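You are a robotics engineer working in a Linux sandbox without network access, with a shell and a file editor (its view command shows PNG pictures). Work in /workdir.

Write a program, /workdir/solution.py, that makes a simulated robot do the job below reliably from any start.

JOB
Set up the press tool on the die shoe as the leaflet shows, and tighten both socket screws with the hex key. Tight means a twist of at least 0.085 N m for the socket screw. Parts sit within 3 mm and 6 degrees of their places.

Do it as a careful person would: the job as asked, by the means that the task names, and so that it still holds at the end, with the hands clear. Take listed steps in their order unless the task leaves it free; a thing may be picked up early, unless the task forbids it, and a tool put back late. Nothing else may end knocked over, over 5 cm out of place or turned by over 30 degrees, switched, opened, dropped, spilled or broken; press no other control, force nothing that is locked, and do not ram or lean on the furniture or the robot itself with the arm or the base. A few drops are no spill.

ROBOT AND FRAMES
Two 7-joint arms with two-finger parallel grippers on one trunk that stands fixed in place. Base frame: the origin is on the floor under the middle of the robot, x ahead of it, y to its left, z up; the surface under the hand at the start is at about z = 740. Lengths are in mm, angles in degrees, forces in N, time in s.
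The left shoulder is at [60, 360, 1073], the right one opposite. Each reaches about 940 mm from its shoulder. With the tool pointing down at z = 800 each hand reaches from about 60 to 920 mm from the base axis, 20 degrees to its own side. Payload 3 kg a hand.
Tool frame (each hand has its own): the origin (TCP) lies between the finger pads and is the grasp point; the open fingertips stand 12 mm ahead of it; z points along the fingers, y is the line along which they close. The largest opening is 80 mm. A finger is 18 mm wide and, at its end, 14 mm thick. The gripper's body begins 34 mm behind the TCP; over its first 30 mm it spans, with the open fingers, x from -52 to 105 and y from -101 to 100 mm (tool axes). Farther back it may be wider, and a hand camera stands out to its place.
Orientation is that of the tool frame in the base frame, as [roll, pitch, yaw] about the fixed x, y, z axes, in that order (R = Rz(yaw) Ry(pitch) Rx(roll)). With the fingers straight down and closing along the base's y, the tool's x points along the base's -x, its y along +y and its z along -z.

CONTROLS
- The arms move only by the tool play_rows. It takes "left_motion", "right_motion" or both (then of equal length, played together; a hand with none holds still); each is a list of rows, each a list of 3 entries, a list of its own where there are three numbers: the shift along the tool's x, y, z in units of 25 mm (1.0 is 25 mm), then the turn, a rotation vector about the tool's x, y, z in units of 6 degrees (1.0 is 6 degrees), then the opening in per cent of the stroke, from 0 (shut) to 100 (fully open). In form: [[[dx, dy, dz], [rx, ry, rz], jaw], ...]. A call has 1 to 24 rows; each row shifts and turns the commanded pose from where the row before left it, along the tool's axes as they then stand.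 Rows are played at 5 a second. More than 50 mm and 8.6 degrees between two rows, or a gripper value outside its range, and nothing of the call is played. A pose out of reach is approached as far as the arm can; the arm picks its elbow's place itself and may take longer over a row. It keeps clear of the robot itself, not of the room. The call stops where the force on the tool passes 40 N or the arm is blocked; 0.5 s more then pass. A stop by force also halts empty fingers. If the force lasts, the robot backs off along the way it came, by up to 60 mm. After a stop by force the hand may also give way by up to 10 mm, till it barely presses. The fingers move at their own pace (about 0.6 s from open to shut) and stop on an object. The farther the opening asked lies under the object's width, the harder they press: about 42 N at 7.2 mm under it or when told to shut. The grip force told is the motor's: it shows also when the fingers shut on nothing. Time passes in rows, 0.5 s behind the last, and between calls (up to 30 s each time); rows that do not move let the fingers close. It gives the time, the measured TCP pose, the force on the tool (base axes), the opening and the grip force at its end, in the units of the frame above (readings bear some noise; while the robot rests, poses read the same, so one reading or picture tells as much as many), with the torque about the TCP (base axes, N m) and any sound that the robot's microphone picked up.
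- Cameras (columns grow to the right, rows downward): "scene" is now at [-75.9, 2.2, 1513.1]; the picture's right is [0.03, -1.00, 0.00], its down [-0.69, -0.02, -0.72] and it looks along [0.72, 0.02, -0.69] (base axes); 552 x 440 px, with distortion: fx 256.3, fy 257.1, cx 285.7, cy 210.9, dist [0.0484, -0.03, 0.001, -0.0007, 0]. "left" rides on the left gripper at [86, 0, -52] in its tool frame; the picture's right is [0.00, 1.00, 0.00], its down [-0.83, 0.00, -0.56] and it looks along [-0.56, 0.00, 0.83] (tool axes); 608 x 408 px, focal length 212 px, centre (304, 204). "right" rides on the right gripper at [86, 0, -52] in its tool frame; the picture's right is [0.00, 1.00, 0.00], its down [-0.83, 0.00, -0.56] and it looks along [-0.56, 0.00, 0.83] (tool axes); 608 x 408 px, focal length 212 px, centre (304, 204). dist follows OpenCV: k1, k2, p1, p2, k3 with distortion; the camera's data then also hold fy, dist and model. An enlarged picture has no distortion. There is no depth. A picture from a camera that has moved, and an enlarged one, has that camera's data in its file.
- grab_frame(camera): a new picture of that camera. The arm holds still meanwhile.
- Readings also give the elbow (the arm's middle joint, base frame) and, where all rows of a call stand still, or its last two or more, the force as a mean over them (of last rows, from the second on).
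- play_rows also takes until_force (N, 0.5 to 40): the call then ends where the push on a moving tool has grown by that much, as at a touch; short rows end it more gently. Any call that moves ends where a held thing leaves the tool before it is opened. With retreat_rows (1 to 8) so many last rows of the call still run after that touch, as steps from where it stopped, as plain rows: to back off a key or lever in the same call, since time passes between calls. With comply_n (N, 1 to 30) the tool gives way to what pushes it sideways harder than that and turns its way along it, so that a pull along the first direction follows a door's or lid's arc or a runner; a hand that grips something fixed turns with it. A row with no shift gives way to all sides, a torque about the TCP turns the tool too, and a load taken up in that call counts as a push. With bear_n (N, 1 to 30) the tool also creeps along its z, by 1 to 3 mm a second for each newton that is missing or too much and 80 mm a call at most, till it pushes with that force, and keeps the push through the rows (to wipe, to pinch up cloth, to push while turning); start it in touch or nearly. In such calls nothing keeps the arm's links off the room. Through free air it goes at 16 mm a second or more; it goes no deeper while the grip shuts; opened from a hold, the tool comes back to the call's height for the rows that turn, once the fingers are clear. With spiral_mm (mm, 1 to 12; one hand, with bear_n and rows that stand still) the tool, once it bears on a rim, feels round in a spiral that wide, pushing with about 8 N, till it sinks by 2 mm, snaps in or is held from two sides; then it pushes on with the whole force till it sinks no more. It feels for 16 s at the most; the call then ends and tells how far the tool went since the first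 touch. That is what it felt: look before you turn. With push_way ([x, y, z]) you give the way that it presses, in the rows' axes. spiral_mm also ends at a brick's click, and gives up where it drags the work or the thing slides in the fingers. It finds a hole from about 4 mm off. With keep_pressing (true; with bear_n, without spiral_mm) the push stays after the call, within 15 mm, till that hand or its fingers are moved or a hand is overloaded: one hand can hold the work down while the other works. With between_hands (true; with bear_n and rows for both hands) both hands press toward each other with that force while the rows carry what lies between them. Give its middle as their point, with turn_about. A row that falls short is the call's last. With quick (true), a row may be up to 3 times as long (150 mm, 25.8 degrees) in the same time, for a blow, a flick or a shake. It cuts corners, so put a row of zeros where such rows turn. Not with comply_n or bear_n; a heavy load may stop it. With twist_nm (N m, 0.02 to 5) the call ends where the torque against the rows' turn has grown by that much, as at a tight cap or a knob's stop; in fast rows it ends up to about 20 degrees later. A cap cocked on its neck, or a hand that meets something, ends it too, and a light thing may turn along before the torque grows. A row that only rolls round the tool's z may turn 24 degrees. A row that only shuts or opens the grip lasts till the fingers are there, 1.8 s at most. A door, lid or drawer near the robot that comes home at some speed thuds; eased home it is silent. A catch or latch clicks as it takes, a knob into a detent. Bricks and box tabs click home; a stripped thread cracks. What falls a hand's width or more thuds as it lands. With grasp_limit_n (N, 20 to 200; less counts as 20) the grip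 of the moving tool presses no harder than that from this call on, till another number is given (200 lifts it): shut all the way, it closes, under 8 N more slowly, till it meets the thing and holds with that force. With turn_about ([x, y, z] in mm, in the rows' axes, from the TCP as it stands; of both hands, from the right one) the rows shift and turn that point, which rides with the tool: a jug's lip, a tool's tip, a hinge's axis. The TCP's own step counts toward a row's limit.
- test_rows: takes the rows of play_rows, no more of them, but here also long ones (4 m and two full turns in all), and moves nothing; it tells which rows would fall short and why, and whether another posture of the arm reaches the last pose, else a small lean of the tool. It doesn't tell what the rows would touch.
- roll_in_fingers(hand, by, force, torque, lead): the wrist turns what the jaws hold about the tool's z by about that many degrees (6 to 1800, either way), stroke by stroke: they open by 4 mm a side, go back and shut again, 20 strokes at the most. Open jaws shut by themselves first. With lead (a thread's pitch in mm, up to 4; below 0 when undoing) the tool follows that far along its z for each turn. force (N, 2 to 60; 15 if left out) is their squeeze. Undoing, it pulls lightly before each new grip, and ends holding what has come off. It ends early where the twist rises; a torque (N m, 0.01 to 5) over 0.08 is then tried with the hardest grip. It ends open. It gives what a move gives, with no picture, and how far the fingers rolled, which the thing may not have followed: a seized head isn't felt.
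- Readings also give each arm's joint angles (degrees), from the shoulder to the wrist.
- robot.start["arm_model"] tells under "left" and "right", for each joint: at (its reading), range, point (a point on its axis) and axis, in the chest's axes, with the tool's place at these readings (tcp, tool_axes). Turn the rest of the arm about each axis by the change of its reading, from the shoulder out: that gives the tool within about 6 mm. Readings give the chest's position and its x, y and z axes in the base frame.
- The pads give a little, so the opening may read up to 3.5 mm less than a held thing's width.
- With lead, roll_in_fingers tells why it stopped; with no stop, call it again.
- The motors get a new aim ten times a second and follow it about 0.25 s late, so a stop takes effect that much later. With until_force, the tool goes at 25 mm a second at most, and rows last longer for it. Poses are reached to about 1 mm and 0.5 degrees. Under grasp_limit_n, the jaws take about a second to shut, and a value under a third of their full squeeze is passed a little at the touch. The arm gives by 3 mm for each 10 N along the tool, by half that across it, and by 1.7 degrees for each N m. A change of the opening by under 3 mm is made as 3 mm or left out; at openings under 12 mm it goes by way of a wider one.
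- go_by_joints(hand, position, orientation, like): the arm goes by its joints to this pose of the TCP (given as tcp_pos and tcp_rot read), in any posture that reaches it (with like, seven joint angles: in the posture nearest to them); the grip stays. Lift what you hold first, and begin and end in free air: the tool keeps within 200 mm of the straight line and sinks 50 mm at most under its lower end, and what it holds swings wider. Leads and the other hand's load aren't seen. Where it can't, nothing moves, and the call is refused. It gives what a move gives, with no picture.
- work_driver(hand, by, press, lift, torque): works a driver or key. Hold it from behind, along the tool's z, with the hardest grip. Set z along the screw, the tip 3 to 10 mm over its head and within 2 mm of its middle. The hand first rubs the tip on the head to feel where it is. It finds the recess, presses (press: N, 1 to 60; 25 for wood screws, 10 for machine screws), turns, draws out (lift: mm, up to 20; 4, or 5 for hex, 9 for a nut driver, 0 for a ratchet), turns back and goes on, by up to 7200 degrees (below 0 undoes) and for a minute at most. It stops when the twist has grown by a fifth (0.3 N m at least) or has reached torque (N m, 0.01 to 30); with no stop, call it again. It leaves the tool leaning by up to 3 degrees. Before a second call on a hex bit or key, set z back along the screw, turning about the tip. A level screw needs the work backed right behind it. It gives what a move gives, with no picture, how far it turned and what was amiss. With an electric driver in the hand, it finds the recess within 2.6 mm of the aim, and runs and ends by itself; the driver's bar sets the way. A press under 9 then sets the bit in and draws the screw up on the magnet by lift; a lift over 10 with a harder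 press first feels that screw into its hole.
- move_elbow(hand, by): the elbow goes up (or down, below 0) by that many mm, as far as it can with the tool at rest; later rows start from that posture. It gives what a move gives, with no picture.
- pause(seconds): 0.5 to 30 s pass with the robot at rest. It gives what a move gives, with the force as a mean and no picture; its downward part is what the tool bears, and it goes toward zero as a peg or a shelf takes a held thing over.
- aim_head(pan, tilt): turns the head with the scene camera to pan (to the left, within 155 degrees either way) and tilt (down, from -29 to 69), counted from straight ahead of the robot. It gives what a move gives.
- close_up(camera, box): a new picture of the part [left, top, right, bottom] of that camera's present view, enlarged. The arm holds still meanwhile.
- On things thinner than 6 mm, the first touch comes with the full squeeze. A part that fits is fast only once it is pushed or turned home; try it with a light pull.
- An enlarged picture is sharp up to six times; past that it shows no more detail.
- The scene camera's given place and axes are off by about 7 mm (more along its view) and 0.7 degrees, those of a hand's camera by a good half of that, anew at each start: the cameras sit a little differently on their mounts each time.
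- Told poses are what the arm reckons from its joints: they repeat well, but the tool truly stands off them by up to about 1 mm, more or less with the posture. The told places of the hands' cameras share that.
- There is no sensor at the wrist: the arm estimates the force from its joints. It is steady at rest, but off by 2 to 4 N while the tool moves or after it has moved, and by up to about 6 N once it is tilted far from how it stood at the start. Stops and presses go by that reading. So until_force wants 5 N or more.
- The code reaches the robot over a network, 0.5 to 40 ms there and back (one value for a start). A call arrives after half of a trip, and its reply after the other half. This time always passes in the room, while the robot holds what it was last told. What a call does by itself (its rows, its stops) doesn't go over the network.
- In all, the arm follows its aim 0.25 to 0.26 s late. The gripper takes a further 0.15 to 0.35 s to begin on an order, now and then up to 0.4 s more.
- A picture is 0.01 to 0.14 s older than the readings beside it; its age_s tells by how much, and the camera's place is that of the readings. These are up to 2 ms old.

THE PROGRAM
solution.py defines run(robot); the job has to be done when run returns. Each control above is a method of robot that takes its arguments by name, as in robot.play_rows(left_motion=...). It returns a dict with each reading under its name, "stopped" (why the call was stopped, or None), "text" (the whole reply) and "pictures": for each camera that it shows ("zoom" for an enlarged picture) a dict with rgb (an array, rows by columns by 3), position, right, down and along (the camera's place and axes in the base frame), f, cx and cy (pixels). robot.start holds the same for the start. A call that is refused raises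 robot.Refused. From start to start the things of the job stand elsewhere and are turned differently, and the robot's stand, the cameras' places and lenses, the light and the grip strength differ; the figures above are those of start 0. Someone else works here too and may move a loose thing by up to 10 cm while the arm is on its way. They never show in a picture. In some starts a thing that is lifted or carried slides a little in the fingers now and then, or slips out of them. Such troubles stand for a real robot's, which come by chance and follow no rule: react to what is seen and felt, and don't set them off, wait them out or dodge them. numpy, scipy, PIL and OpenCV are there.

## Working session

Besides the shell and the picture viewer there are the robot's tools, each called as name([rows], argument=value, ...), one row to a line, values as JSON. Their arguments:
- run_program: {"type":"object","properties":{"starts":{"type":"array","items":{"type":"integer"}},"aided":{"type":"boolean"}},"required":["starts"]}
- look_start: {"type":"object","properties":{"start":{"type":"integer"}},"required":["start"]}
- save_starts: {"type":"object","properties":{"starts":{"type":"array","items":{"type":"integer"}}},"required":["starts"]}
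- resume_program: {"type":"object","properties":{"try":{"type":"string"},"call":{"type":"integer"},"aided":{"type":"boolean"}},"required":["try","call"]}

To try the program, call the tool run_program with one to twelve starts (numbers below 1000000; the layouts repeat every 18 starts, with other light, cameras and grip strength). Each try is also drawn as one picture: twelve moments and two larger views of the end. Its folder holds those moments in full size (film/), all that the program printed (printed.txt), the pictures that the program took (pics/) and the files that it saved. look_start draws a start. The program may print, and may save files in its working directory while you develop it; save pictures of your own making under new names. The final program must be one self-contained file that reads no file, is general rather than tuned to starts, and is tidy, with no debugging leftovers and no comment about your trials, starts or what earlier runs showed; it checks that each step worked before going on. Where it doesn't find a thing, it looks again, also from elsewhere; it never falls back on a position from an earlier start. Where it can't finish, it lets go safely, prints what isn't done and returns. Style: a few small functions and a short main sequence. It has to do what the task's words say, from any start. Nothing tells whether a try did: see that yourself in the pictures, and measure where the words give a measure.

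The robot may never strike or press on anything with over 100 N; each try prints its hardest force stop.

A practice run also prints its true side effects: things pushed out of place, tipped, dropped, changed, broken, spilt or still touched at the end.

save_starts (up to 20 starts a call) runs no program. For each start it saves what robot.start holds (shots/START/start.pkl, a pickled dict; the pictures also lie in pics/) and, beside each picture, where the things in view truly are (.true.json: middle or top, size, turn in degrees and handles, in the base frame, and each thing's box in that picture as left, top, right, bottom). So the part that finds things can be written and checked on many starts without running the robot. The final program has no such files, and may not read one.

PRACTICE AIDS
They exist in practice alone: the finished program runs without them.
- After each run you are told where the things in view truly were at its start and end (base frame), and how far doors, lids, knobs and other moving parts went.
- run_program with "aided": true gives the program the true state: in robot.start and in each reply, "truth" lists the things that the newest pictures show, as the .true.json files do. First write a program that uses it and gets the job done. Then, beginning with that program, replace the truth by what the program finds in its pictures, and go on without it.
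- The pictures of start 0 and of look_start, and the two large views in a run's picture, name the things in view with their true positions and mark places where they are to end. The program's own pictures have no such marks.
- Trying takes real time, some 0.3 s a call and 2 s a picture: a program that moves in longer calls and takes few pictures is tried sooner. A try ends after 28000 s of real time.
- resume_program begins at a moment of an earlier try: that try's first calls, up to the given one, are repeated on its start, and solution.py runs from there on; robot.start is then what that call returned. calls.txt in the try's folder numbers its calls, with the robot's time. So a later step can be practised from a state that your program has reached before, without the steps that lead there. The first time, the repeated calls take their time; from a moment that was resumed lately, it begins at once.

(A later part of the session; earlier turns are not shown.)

```bash
cd /workdir && cat dev/p1_eye.py
```

```text
"""Sets up the press tool on the die shoe in the leaflet's order and tightens its screws with the hex key.

Lengths are in mm, angles in degrees. A pose is (x, y, z of a thing's middle, yaw, pitch of its long axis).
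"""
from collections import namedtuple
from contextlib import contextmanager, suppress
from itertools import product

import cv2
import numpy as np
from scipy import ndimage
from scipy.optimize import least_squares
from scipy.spatial.transform import Rotation

UP = np.array([0., 0., 1.])
BENCH = 740.
BOARD, SHOE_TOP = BENCH + 26, BENCH + 28    # the tops of the parts board and of the die shoe
CLEAR = BENCH + 142                         # with the TCP this high, the hand passes over everything
SOCKET = 4.6                                # how deep the key goes into a screw head
SURE, LIKELY = .28, .2                      # the least score of a thing that is really there, and of one worth a try
# Colours against the picture's median: log red/green, log blue/green, log green.
TINTS = {'wood': (0, 0, 0), 'shade': (0, 0, -.5), 'steel': (-.13, .23, .1), 'black': (-.1, .2, -1.1),
         'blue': (-.41, .58, -.2), 'gold': (0, -.55, .25), 'orange': (.25, -.32, 0), 'red': (.69, .15, -.55)}


class Trouble(Exception):
    """A step went wrong and can be tried again."""


class Failure(Exception):
    """The job can't be finished."""


def turn(vector):
    return Rotation.from_rotvec(vector, degrees=True).as_matrix()


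def down(yaw=0., tilt=0.):
    """The tool's axes with the fingers down and the camera toward -x, tilted camera down, then yawed."""
    return turn([0, 0, yaw]) @ turn([0, -tilt, 0]) @ np.diag([-1., 1., -1.])


def axis_of(pose):
    yaw, pitch = np.radians(pose[..., 3]), np.radians(pose[..., 4])
    return np.stack([np.cos(pitch) * np.cos(yaw), np.cos(pitch) * np.sin(yaw), np.sin(pitch)], -1)


# ---- Outlines: rows of edge point (along, across, facing), its tangent, and the end from which it shows (0: any)

Shape = namedtuple('Shape', 'length width height round grain edges slope', defaults=[0])    # slope: its pitch when it lies flat


def columns(*values):
    return np.stack(np.broadcast_arrays(*values), 1).astype(np.float32)


def circle(radius):
    angles = np.linspace(0, 2 * np.pi, int(2 * radius) * 2 + 4, endpoint=False) + .1
    return radius * np.cos(angles), radius * np.sin(angles), -np.sin(angles), np.cos(angles)


def turned(profile, bore=0):
    """A round part from its profile of (depth under the top, radius)."""
    length, edges = profile[-1][0], []
    for (d0, r0), (d1, r1) in zip(profile, profile[1:]):
        depths = np.arange(d0 + .75, d1, max(1.5, length / 40))
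        radii = np.interp(depths, [d0, d1], [r0, r1])
        edges += [columns(length / 2 - depths, side * radii, 0, 1, side * (r0 - r1) / (d1 - d0), 0, 0)
                  for side in (-1, 1) if d1 - d0 > 1.5]
    rims = {depth: max(r for d, r in profile if d == depth) for depth, _ in profile}
    for depth, radius, outer in [(d, r, True) for d, r in rims.items()] + [(0, bore, False), (length, bore, False)]:
        y, z, ty, tz = circle(radius)
        rim = columns(length / 2 - depth, y, z, 0, ty, tz, np.where((z > 0) & outer, 0, 1 if depth < 2 else -1))
        edges.append(rim[(radius > 0) & ((z > 0) | (depth < 2) | (depth == length))])
    return Shape(length, 2 * max(rims.values()), length, True, 1.4, np.vstack(edges), 85 * (rims[0] - rims[length]) / length)


def dowel(radius, length, face, chamfer, bore=0):
    """A round part that is chamfered alike at both ends. A slender chamfer shows no rim where it begins."""
    shape = turned([(0, face), (chamfer, radius), (length - chamfer, radius), (length, face)], bore)
    return shape._replace(edges=shape.edges[(shape.edges[:, 3] != 0) | (abs(shape.edges[:, 0]) > length / 2 - 1.5)])


def lines(*ends):
    """Straight edges, each given as its two ends and the end of the thing from which it shows."""
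    edges = []
    for a, b, end in ends:
        way = np.subtract(b, a)
        edges.append(columns(*np.linspace(a, b, max(14, int(abs(way).max() / 6))).T, *way / np.linalg.norm(way), end))
    return np.vstack(edges)


def plate(length, width, height, holes, middle=0):
    """The top face of a plate with holes at (along, across, radius). Its own middle may lie off the line across = 0."""
    x, y, z = length / 2, width / 2, height / 2
    edges = [lines(((5 - x, s * y, z), (x - 5, s * y, z), 0), ((s * x, 5 - y, z), (s * x, y - 5, z), 0)) for s in (-1, 1)]
    edges = [edge + np.float32([0, middle, 0, 0, 0, 0, 0]) for edge in edges]
    for along, across, radius in holes:
        x, y, tx, ty = circle(radius)
        edges.append(columns(along + x, across + y, z, tx, ty, 0, 0))
    return Shape(length, width, height, False, 3., np.vstack(edges))


def ring(radius):
    """The rim of a hole."""
    x, y, tx, ty = circle(2 * radius)
    return Shape(2 * radius, 2 * radius, 0, False, .7, columns(x / 2, y / 2, 0, tx, ty, 0, 0))


def above(shape, depth):
    """What shows of an upright round part that stands so deep in a hole."""
    return shape._replace(edges=shape.edges[shape.edges[:, 0] > depth - shape.length / 2])


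# ---- Seeing

class View:
    """A picture with its camera."""

    def __init__(self, rgb, pos, axes, f, centre):
        self.rgb, self.pos, self.axes, self.f, self.centre, self.cache = rgb, pos, axes, f, np.array(centre), {}

    def project(self, points):
        q = (np.asarray(points) - self.pos) @ self.axes
        return self.centre + self.f * q[..., :2] / np.maximum(q[..., 2:], 1.)

    def edges(self, shrink):
        """Each pixel's edge direction as a doubled angle, weighted by how clear the edge is, and a layer of ones."""
        if shrink not in self.cache:
            image = np.log(self.rgb + 20., dtype=np.float32)
            image = cv2.resize(image, None, fx=1 / shrink, fy=1 / shrink, interpolation=cv2.INTER_AREA)
            image = cv2.GaussianBlur(image, (0, 0), .8)
            slope = (cv2.Sobel(image, -1, 1, 0) + 1j * cv2.Sobel(image, -1, 0, 1)) / 8
            field = (slope ** 2).sum(2) / (ndimage.maximum_filter((abs(slope) ** 2).sum(2), 3) + .04 ** 2)
            self.cache[shrink] = np.dstack([field.real, field.imag, np.ones(field.shape)]).astype(np.float32)
        return self.cache[shrink]

    def mask(self, tints):
        """The pixels that have one of the tints, and a layer of ones."""
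        if 'labels' not in self.cache:
            image = (cv2.GaussianBlur(self.rgb, (0, 0), .8) + 8.) / (np.median(self.rgb, (0, 1)) + 8.)
            red, green, blue = np.log(image, dtype=np.float32).transpose(2, 0, 1)
            gaps = [(red - green - r) ** 2 + (blue - green - b) ** 2 + .09 * (green - g) ** 2 for r, b, g in TINTS.values()]
            self.cache['labels'] = np.argmin(gaps, 0)
        mask = np.isin(self.cache['labels'], [list(TINTS).index(tint) for tint in tints.split()])
        return np.dstack([mask, np.ones(mask.shape)]).astype(np.float32)


def lookup(image, pixels):
    return cv2.remap(image, (pixels - .5).astype(np.float32), None, cv2.INTER_LINEAR)


def score(views, shape, poses, grain):
    """How well the outline lies on the pictures' edges at each of the poses, from 0 to 1."""
    if len(poses) > 2000:
        return np.concatenate([score(views, shape, poses[i:i + 2000], grain) for i in range(0, len(poses), 2000)])
    total = seen = wanted = 0
    along, edges = axis_of(poses), shape.edges[::int(np.ceil(grain))]
    for view in views:
        eye = view.pos - poses[:, :3]
        across = np.cross(eye if shape.round else UP, along)
        across /= np.linalg.norm(across, axis=1, keepdims=True) + 1e-9
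        frame = (np.stack([along, across, np.cross(along, across)], 1) @ view.axes).astype(np.float32)
        points = edges[:, :3] @ frame - (eye @ view.axes).astype(np.float32)[:, None]
        tangents = edges[:, 3:6] @ frame
        rays = points[..., :2] / np.maximum(points[..., 2:], 1)
        tx, ty = (tangents[..., i] - rays[..., i] * tangents[..., 2] for i in (0, 1))
        shrink = 2 ** max(0, round(2 * np.log2(grain * view.f / np.linalg.norm(eye, axis=1).mean())) / 2)
        field = lookup(view.edges(shrink), (rays * view.f + view.centre) / shrink)
        match = (field[..., 0] * (ty * ty - tx * tx) - field[..., 1] * 2 * tx * ty) / (tx * tx + ty * ty + 1e-9)
        shown = edges[:, 6] * (eye * along).sum(1, keepdims=True) >= 0
        total, seen, wanted = total + (match * shown).sum(1), seen + (field[..., 2] * shown).sum(1), wanted + shown.sum(1)
    return total / np.maximum(seen, .6 * wanted)


def fit(views, shape, guess, spans, fine=.15):
    """The best pose within the spans round a guess, searched from coarse to fine, and its score."""
    random = np.random.default_rng(0)
    spans = np.array(spans, float)
    per_mm = np.r_[1, 1, 1, [115 / shape.length] * 2] * (spans > 0)
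    count = int(np.clip(np.prod(2 * spans[spans > 0] / per_mm[spans > 0] / shape.grain + 1), 200, 100000))
    poses = guess + random.uniform(-1, 1, (count, 5)) * spans
    for step in np.geomspace(shape.grain, fine / 4, 10):
        scores = score(views, shape, poses, max(step, fine))
        best = poses[np.argsort(-scores)[:12]]
        poses = np.vstack([best, np.repeat(best, 4 * np.count_nonzero(spans), 0)])
        poses[12:] += random.normal(0, .7 * step, poses[12:].shape) * per_mm
    return best[0], scores.max()


def fit_lying(views, shape, guess, spans, fine=.15):
    """As fit, either end up. The score also asks for both sides and the ends, which a mere straight edge lacks."""
    guesses = guess, guess * [1, 1, 1, 1, -1] + [0, 0, 0, 180, 2 * shape.slope]
    pose, match = max((fit(views, shape, guess, spans, fine) for guess in guesses), key=lambda result: result[1])
    if not shape.round:
        return pose, match
    side = np.sign(shape.edges[:, 1]) * shape.edges[:, 3]
    weakest = min(score(views, shape._replace(edges=shape.edges[side == s]), pose[None], 2 * fine)[0] for s in (-1, 0, 1))
    return pose, .6 * (match + weakest)


def fit_leaning(views, shape, foot):
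    """As fit_lying, for a round part that leans any way with its foot near the point."""
    raised = shape._replace(edges=shape.edges + np.float32([shape.length / 2, 0, 0, 0, 0, 0, 0]))
    pose, _ = fit(views, raised, np.r_[foot, 0, 55], [3, 3, 2, 180, 30], .4)
    return fit_lying(views, shape, pose + np.r_[axis_of(pose) * shape.length / 2, 0, 0], [1, 1, 1, 2, 2], .4)


def tinted(views, tints, points):
    """The share of the views that show one of the tints at each point of a grid."""
    hits = sum(lookup(view.mask(tints), view.project(points)) for view in views)
    return hits[..., 0] / np.maximum(hits[..., 1], 2)


class Ground:
    """How high things stand on the bench, from blocks given as (x, y, top, yaw, length, width)."""

    def __init__(self, blocks):
        self.heights = np.full((1600, 1600), BENCH, np.float32)
        for x, y, top, yaw, length, width in sorted(blocks, key=lambda block: block[2]):
            cv2.fillConvexPoly(self.heights, np.int32(cv2.boxPoints(((x, y + 800), (length, width), yaw))), top)

    def at(self, points, heights=None):
        column, row = ((points[..., i] + 800 * i).astype(int).clip(0, 1599) for i in (0, 1))
        return (self.heights if heights is None else heights)[row, column]

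    def around(self, centre, half, step):
        """A grid of points on the ground."""
        grid = np.dstack(np.meshgrid(*(np.arange(c - h, c + h, step) for c, h in zip(centre, half))))
        return np.dstack([grid, self.at(grid)])

    def propped(self, feet, yaw, length, steepest):
        """The poses of a straight line that has its lower end at one of the feet and rests on what lies in its way."""
        reach = np.linspace(1, length - 3, 24)
        rises = self.at(feet[:, None] + np.outer(reach, turn([0, 0, yaw])[:, 0])) - feet[:, 2:]
        poses = columns(*feet.T, yaw, np.degrees(np.minimum(np.arctan2(rises, reach), np.arccos(reach / length)).max(1)))
        poses[:, :3] += axis_of(poses) * length / 2
        return poses[(poses[:, 2] > self.at(poses) + 2) & (poses[:, 4] < steepest)]

    def route(self, start, goal, radius, shoe):
        """The corners of the way round the shoe on which a load of that radius hangs least high over the ground."""
        random = np.random.default_rng(0)
        corners = np.tile(np.linspace(start, goal, 4), (900, 1, 1))
        corners[:, 1:3] += random.uniform(-90, 90, (900, 2, 3)) * random.random((900, 1, 1))
        corners[:, 1:3, 0] = corners[:, 1:3, 0].clip(goal[0] - 30, max(start[0], goal[0] + 60))
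        points = np.linspace(corners[:, :-1], corners[:, 1:], 25, axis=2)
        falls = self.at(points, ndimage.maximum_filter(self.heights, int(2 * radius))) - self.at(points) + 12
        falls += 100 * (abs(points[..., :2] - shoe[:2]) < (75, 145)).all(-1)
        return corners[(falls.mean(2) * np.linalg.norm(np.diff(corners[..., :2], axis=1), axis=2)).sum(1).argmin()]


def search(views, tints, shape, ground, area, pitch, lift):
    """The best few poses, with their scores, at the places that have about the right colour, so far over the ground."""
    step, height = shape.grain, shape.width if shape.round and not pitch else shape.height
    grid, yaws = ground.around(*area, step), np.arange(0, 1 if pitch else 180, step * 115 / shape.length)
    places = grid[ndimage.gaussian_filter(tinted(views, tints, grid + (lift + height) * UP), shape.width / step / 4) > .12]
    places = places[places[:, 2] == BOARD] if lift else places
    poses = [columns(*(places + lift * UP).T, yaw, pitch) for yaw in yaws]
    if not pitch and not lift:
        poses += [ground.propped(places, yaw, shape.length, 78 if shape.round else 30) for yaw in np.r_[yaws, yaws + 180]]
    poses = np.vstack(poses)
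    poses[:, :3] += axis_of(poses + [0, 0, 0, 0, 90 - pitch]) * height / 2
    scores, found = score(views, shape, poses, step) if len(poses) else [], []
    while len(found) < 4 and len(poses):
        guess = poses[scores.argmax()]
        refine, spans = (fit, [2, 2, 2, 0, 0]) if pitch else (fit_lying, [2, 2, 1.5 * step, 3, 3])
        found.append(refine(views, shape, guess, spans, .4))
        apart = np.linalg.norm(poses[:, :2] - guess[:2], axis=1) > max(shape.width, 0 if pitch else shape.length / 2)
        poses, scores = poses[apart], scores[apart]
    return found


# ---- The parts. hold: how much of the top the fingers take; sunk: how deep it stands in its holder; mouth and foot:
# the heights over the shoe where its foot meets its guide and where it ends; hole: that guide's radius

class Part(namedtuple('Part', 'name tints shape hold sunk mouth foot hole')):
    __eq__, __hash__ = object.__eq__, object.__hash__


SMALL_BUTTON = Part('small die button', 'steel black', dowel(8.5, 24, 7.3, 1.25, 4.1), 7.5, 0, 0, -14, 8.7)
LARGE_BUTTON = Part('large die button', 'steel black', dowel(11, 24, 9.8, 1.25, 6.6), 7.5, 0, 0, -14, 11.2)
PIN = Part('gauge pin', 'black', dowel(4, 38, 3, 1.9), 12, 21, 0, -14, 4.2)
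PILLAR = Part('guide pillar', 'steel', dowel(6, 110, 4.2, 3.3), 18, 21, 0, -23, 6.15)
SPRING = Part('die spring', 'blue', turned([(0, 10.5), (29.7, 10.5)], 7.4), 9, 0, 87, 15, 0)
SMALL_PUNCH = Part('small punch', 'gold', turned([(0, 6.5), (9, 6.5), (9, 4), (52, 4)]), 8, 21, 55.4, 11.7, 4.3)
LARGE_PUNCH = Part('large punch', 'gold', turned([(0, 9), (9, 9), (9, 6.3), (52, 6.3)]), 8, 21, 55.4, 11.7, 6.8)
SCREW = Part('socket screw', 'black', turned([(0, 4.85), (6, 4.85), (6, 3), (30, 3)], 2.7), 7, 15, 71, 53, 3.3)
GUIDE_HOLES = [(58, 0, 6.8), (-58, 0, 6.8)]
PUNCH_HOLES = [(26, 0, 4.3), (0, 0, 6.8), (-26, 0, 4.3)]
THREADS = [(41, 0, 2.7), (-41, 0, 2.7)]
STRIPPER = Part('stripper plate', 'gold', plate(148, 44, 5, GUIDE_HOLES + PUNCH_HOLES), 7, 0, 87, 10, 0)
PUNCH_PLATE = Part('punch plate', 'steel', plate(148, 44, 10, GUIDE_HOLES + PUNCH_HOLES + THREADS), 12, 0, 87, 45.4, 0)
SHANK_PLATE = Part('shank plate', 'red', plate(148, 44, 7, GUIDE_HOLES + [(41, 0, 3.3), (-41, 0, 3.3)]), 9, 0, 87, 64.4, 0)
BUTTONS = SMALL_BUTTON, LARGE_BUTTON
PUNCHES = SMALL_PUNCH, LARGE_PUNCH
PLATES = STRIPPER, PUNCH_PLATE, SHANK_PLATE
HANDLE = Part('hex key', 'orange gold', Shape(70, 16, 16, False, 1.4, np.vstack([lines(
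    ((-28, 8 * s, 5.5), (28, 8 * s, 5.5), 0), ((-33.7 * s, -4, 7.75), (-33.7 * s, 4, 7.75), s),
    ((34.5 * s, -4, -7), (34.5 * s, 4, -7), s)) for s in (-1, 1)])), 17, 0, 0, 0, 3)
# The key when it lies on its side, from the middle of its handle along its shaft.
FALLEN_KEY = HANDLE._replace(shape=Shape(190, 5.8, 16, False, 1.4, np.vstack([lines(
    ((8 * s, -28, 5.5), (8 * s, 28, 5.5), 0), ((-12, 2.85 * s, 0), (-50, 2.85 * s, 0), 0),
    ((-52, 2.85 * s, 0), (-90, 2.85 * s, 0), 0)) for s in (-1, 1)]), 2))
# The held key from its tip: the end of the shaft, and the far edge of the handle, which tells how low it hangs.
KEY_TIP = Shape(95, 5.8, 95, True, .6, np.vstack([lines(
    ((0, 0, 1.3), (0, 1.3 * s, 1.3), 0), ((0, 1.5 * s, 0), (2, 2.85 * s, 0), 0), ((2, 2.85 * s, 0), (12, 2.85 * s, 0), 0),
    ((102.75, 0, -33.7), (102.75, 4 * s, -33.7), 0)) for s in (-1, 1)]))
SHOE_HOLES = np.array([(58, 0, 6.15), (26, 0, 8.7), (0, 0, 11.2), (-26, 0, 8.7), (-58, 0, 6.15), (45, -40, 4.2), (-45, -40, 4.2)])
SHOE = plate(200, 98, 0, SHOE_HOLES, -5)
# What is fixed, as (x, y, top, length along y, width): the shoe, the two boards, the plates' rests and the shoe's bolts.
FIXED = [(5, 0, SHOE_TOP, 201, 98), (-38, -250, BOARD, 220, 294), (-38, 240, BENCH + 12, 178, 246),
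         *((x, 240, BENCH + 22, 110, 26) for x in (-120, -35, 50)),
         *((x, y, SHOE_TOP + 5.5, 12, 12) for x in (-33, 43) for y in (-90, 90))]
# The room behind them in which the leaflet may stand; it leans back by 30 degrees.
LEAFLET = [(foot + 100 + .58 * height, y, BENCH + height + 5, length, 200)
           for foot, y, length in ((80, 90, 450), (130, -225, 180)) for height in range(0, 260, 10)]
ANGLES = [half + angle for half in (0, 180) for angle in (0, -15, 15, -30, 30, -45, 45, 90)]    # of the fingers to a lying part
TAPS = np.array([(0, 0), (1, 0), (-1, 0), (0, .8), (0, -.8), (2, 0), (-2, 0), (1.2, .9), (-1.2, -.9), (1.2, -.9), (-1.2, .9)])
PLAN = [(SMALL_BUTTON, 0, 26), (SMALL_BUTTON, 0, -26), (LARGE_BUTTON, 0, 0), (PIN, 40, 45), (PIN, 40, -45),
        (PILLAR, 0, 58), (PILLAR, 0, -58), (STRIPPER, 0, 0), (SPRING, 0, 58), (SPRING, 0, -58), (PUNCH_PLATE, 0, 0),
        (SMALL_PUNCH, 0, 26), (SMALL_PUNCH, 0, -26), (LARGE_PUNCH, 0, 0), (SHANK_PLATE, 0, 0), (SCREW, 0, 41), (SCREW, 0, -41)]
```

```bash
cd /workdir && cat dev/p2_arm.py
```

```text
# ---- Moving

class Arm:
    """An arm with its hand camera. Moves are given for its tip: the TCP, or the foot of what it holds."""

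    def __init__(self, robot, side):
        self.robot, self.side, self.sign = robot, side, 1 if side == 'left' else -1
        self.mount, self.twist = np.array([86.4, 0., -52.]), np.eye(3)
        self.tip, self.tilt, self.held, self.load, self.shoe = np.zeros(3), 0., 0., (0., 0.), np.full(4, np.inf)
        self.read(robot.start)
        self.jaw = min(80., self.width)

    def read(self, reply):
        self.pos = np.array(reply[self.side + '_tcp_pos'], float)
        self.rot = Rotation.from_euler('xyz', reply[self.side + '_tcp_rot'], degrees=True).as_matrix()
        self.width, self.joints = reply[self.side + '_gripper_width'], np.array(reply[self.side + '_joint angles'])
        self.yaw = self.wrap(np.degrees(np.arctan2(-self.rot[0, 1], self.rot[1, 1])))

    @property
    def point(self):
        return self.pos + self.rot @ self.tip

    def wrap(self, yaw):
        """The same yaw, as near as can be to the middle of the wrist's range."""
        return (yaw + 45 * self.sign + 180) % 360 - 180 - 45 * self.sign

    def turns_to(self, yaw):
        return abs(self.wrap(yaw) + 45 * self.sign) <= 140

    def outward(self, point):
        return np.r_[point[:2] - [60, 360 * self.sign], 0]

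    def lean(self, point, below=0.):
        """How far the tool has to lean outward for a tip, so far below the TCP, to reach the point."""
        length = 210 + below
        reach = np.sqrt(max(0, 719 ** 2 - (point[2] + length - 1073) ** 2)) + 85
        return np.degrees(np.clip((np.linalg.norm(self.outward(point)) - reach) / length, 0, .7))

    def reaches(self, point):
        out = self.outward(point)
        return self.lean(point) < 6 and abs(out[1]) < 1.3 * out[0]

    def site(self, x, y, z):
        """A point given from the middle of the shoe's top, as this arm has measured the shoe."""
        return self.shoe[:3] + turn([0, 0, self.shoe[3] - 90]) @ [x, y, z]

    def play(self, rows, **options):
        """Plays the rows and tells whether they ran to their end."""
        rows = [[list(np.divide(shift, 25)), list(np.divide(spin, 6)), self.jaw / .8] for shift, spin in rows]
        for i in range(0, len(rows), 24):
            reply = self.robot.play_rows(**{self.side + '_motion': rows[i:i + 24]}, **options)
            self.read(reply)
            if self.width < self.held - 3:
                self.held, self.tip = 0., np.zeros(3)
                raise Trouble('it slipped out of the fingers')
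            if reply['stopped']:
                return False
        return True

    def stay(self, count, **options):
        return self.play([(0 * UP, 0 * UP)] * count, **options)

    def through(self, points, yaw, tilt=0.):
        """Rows that take the tip through the points while the hand turns evenly to the yaw, the tilt and the lean needed."""
        first, last = self.angles(), self.angles(points[-1], yaw, tilt)
        pos, rot, rows = self.pos, self.rot, []
        for point, angles in zip(points, np.linspace(first, last, len(points) + 1)[1:]):
            aim = turn(angles[2:]) @ down(*angles[:2])
            shift = np.round(rot.T @ (point - aim @ self.tip - pos), 1)
            spin = np.round(Rotation.from_matrix(rot.T @ aim).as_rotvec(degrees=True), 1)
            pos, rot = pos + rot @ shift, rot @ turn(spin)
            rows.append((shift, spin))
        return rows

    def angles(self, goal=None, yaw=0., tilt=0.):
        """The hand's yaw, tilt and lean (a rotation vector): at a goal, or as it stands."""
        if goal is None:
            lean = Rotation.from_matrix(self.rot @ down(self.yaw, self.tilt).T)
            return np.r_[self.yaw, self.tilt, lean.as_rotvec(degrees=True)]
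        out = self.outward(goal)
        return np.r_[yaw, tilt, np.cross(out, UP) / np.linalg.norm(out) * self.lean(goal, self.tip[2]) * (tilt == 0)]

    def rows(self, goal, yaw, tilt, step):
        swing = np.linalg.norm(self.angles(goal, yaw, tilt) - self.angles())
        count = max(1, np.linalg.norm(goal - self.point) / step, swing / 6.5)
        return self.through(np.linspace(self.point, goal, int(np.ceil(count)) + 1)[1:], yaw, tilt)

    def move(self, goal, yaw=None, tilt=0., step=35.):
        """Goes straight to the goal through free air."""
        goal, yaw = np.array(goal, float), self.yaw if yaw is None else self.wrap(yaw)
        for _ in range(3):
            rows = self.rows(goal, yaw, tilt, step) + [(0 * UP, 0 * UP)]
            self.tilt = tilt
            if not self.play(rows) or np.linalg.norm(self.point - goal) < 1.5:
                break
        if np.linalg.norm(self.point - goal) > 10:
            raise Trouble(f'the {self.side} arm did not get to {goal.round()}')

    def lower(self, goal, force=6., step=5.):
        """Goes slowly toward the goal till it touches, and tells how far above the goal it ended."""
        self.play(self.rows(np.array(goal, float), self.yaw, self.tilt, step), until_force=force)
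        return self.point[2] - goal[2]

    def rub(self, level):
        """Moves the tip round in small circles under a light push to find a hole. Tells whether it has sunk under the level."""
        corners = [0 * UP] + [turn([0, 0, angle])[:, 0] for angle in range(0, 361, 60)] + [0 * UP] * 3
        for radius in 1.5, 2.5, 1, 2, 3:
            if self.point[2] > level:
                self.play([(radius * shift, 0 * UP) for shift in np.diff(corners, axis=0)], bear_n=4)
                note('rub', radius, self.point - level * UP)
        self.stay(3, bear_n=3, comply_n=2)
        return self.point[2] < level

    def unwind(self):
        """Brings the joints back to an easy posture at the same pose if the shoulder has wound up."""
        out = self.outward(self.pos)
        bearing = -self.sign * np.degrees(np.arctan2(out[1], out[0]))
        if abs(self.joints[0] - bearing) > 75 and not self.held:
            note('unwind', self.joints)
            self.rise(CLEAR + 170)
            angles = list(Rotation.from_matrix(self.rot).as_euler('xyz', degrees=True))
            like = [bearing, 20, 0, 110, 0, 60, bearing + self.sign * self.yaw]
            with suppress(self.robot.Refused):
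                self.read(self.robot.go_by_joints(hand=self.side, position=list(self.pos), orientation=angles, like=like))
            note('unwound', self.joints)

    def rise(self, height, step=35.):
        if self.point[2] < height - 2:
            self.move([*self.point[:2], height], tilt=self.tilt, step=step)

    def clear(self, point):
        """How high the TCP has to be here to pass over everything and to turn in front of the leaflet."""
        return np.clip(BENCH + 35 + 1.73 * (point[0] - self.shoe[0]), CLEAR, CLEAR + 120)

    def travel(self, goal, yaw, height=0.):
        """Goes up to the height, or as high as the hand has to be, then across and on to the goal."""
        height = max(height, self.clear(self.pos) - self.tip[2], self.clear(goal) - self.tip[2])
        self.rise(height)
        self.move([*goal[:2], max(height, goal[2])], yaw)
        if goal[2] < height:
            self.move(goal, yaw)

    def grip(self, opening):
        self.jaw, self.held = float(opening), 0.
        if opening:
            self.tip = np.zeros(3)
        self.stay(2)

    def look(self, centre=None, half=20.):
        """A picture of the box round the centre, or the whole picture."""
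        lens = np.array([[0., 1., 0.], [-.8266, 0., -.5628], [-.5628, 0., .8266]]).T
        camera = View(None, self.pos + self.rot @ self.mount, self.rot @ lens @ self.twist, 212., [304, 204])
        box = [0, 0, 608, 408]
        if centre is not None:
            corners = np.clip(camera.project(centre + half * (np.indices((2, 2, 2)).reshape(3, -1).T * 2 - 1)), 0, box[2:])
            box = np.r_[np.floor(corners.min(0)), np.ceil(corners.max(0))] if np.ptp(corners, axis=0).min() > 15 else box
        picture = self.robot.close_up(camera=self.side, box=[int(b) for b in box])['pictures']['zoom']
        axes = np.stack([picture['right'], picture['down'], picture['along']], 1)
        return View(picture['rgb'], camera.pos, axes @ self.twist, picture['f'], [picture['cx'], picture['cy']])

    def in_hand(self, view):
        """The view as from a hand that points straight down at the origin, as it stands now."""
        level = down() @ self.rot.T
        return [View(view.rgb, level @ (view.pos - self.pos), level @ view.axes, view.f, view.centre)]


def calibrate(arm, shoe):
    """Measures the shoe, and how the hand camera sits on its mount, from five sides."""
    shots = []
    for x, y, z, yaw in (-20, 40, 150, 0), (0, 0, 110, -70), (10, -30, 80, 0), (-35, 0, 130, 90), (20, 0, 70, 90):
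        arm.move(shoe[:3] + [x, -y * arm.sign, z], -yaw * arm.sign)
        shots.append((arm.look(shoe[:3] + [15, 0, 0], np.array([35, 72, 0])), arm.rot))

    def views(x):
        return [View(v.rgb, v.pos + rot @ x[:3], v.axes @ turn(x[3:6]), v.f, v.centre) for v, rot in shots]

    def holes(pose):
        return pose[:3] + (SHOE_HOLES * [1, 1, 0]) @ turn([0, 0, pose[3]]).T

    def misses(x):
        return np.ravel([(v.project(holes(x[6:])) - pixels) * 150 / v.f for v, pixels in zip(views(x), seen)])

    pattern = SHOE._replace(grain=1.4, edges=SHOE.edges[(abs(SHOE.edges[:, :2] + [0, 5]) < [70, 45]).all(1)])
    x = np.r_[np.zeros(6), shoe[:4]]
    for span in 14, 3, 1:
        seen = [v.project(holes(fit([v], pattern, np.r_[x[6:], 0], [span, span, span / 2, 1, 0])[0])) for v in views(x)]
        x = least_squares(lambda x: np.r_[misses(x), 3 * (x[8] - shoe[2])], x, loss='soft_l1', f_scale=.3).x
    if misses(x).std() > .6:
        raise Trouble(f'the {arm.side} camera could not measure the shoe')
    arm.mount, arm.twist, arm.shoe = arm.mount + x[:3], arm.twist @ turn(x[3:6]), x[6:]
    note('cal', arm.side, x, misses(x).std())


def hand(opening):
    """Fingers, body and camera as boxes: from x, to x, half width, height of the underside over the TCP."""
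    return np.array([[-9, 9, opening / 2 + 15, -12], [-11, 11, opening / 2 + 27, 10], [-25, 25, 103, 33],
                     [-52, -25, 17, 45], [70, 112, 15, 30], [25, 85, 8, 66]])


def gaps(origin, yaw, boxes, points):
    """How far each of the ground's points is beside each box, and how far under it."""
    back, front, side, under = boxes.T
    x, y, z = ((points - origin) @ down(yaw)).T[:, :, None]
    return np.maximum(np.maximum(back - x, x - front), abs(y) - side), z + under


def room(points, tcp, yaw, opening):
    """The least gap between the hand and the ground's points."""
    return np.maximum(*gaps(tcp, yaw, hand(opening), points[points[:, 2] > tcp[2] - 9])).min(initial=99)
```

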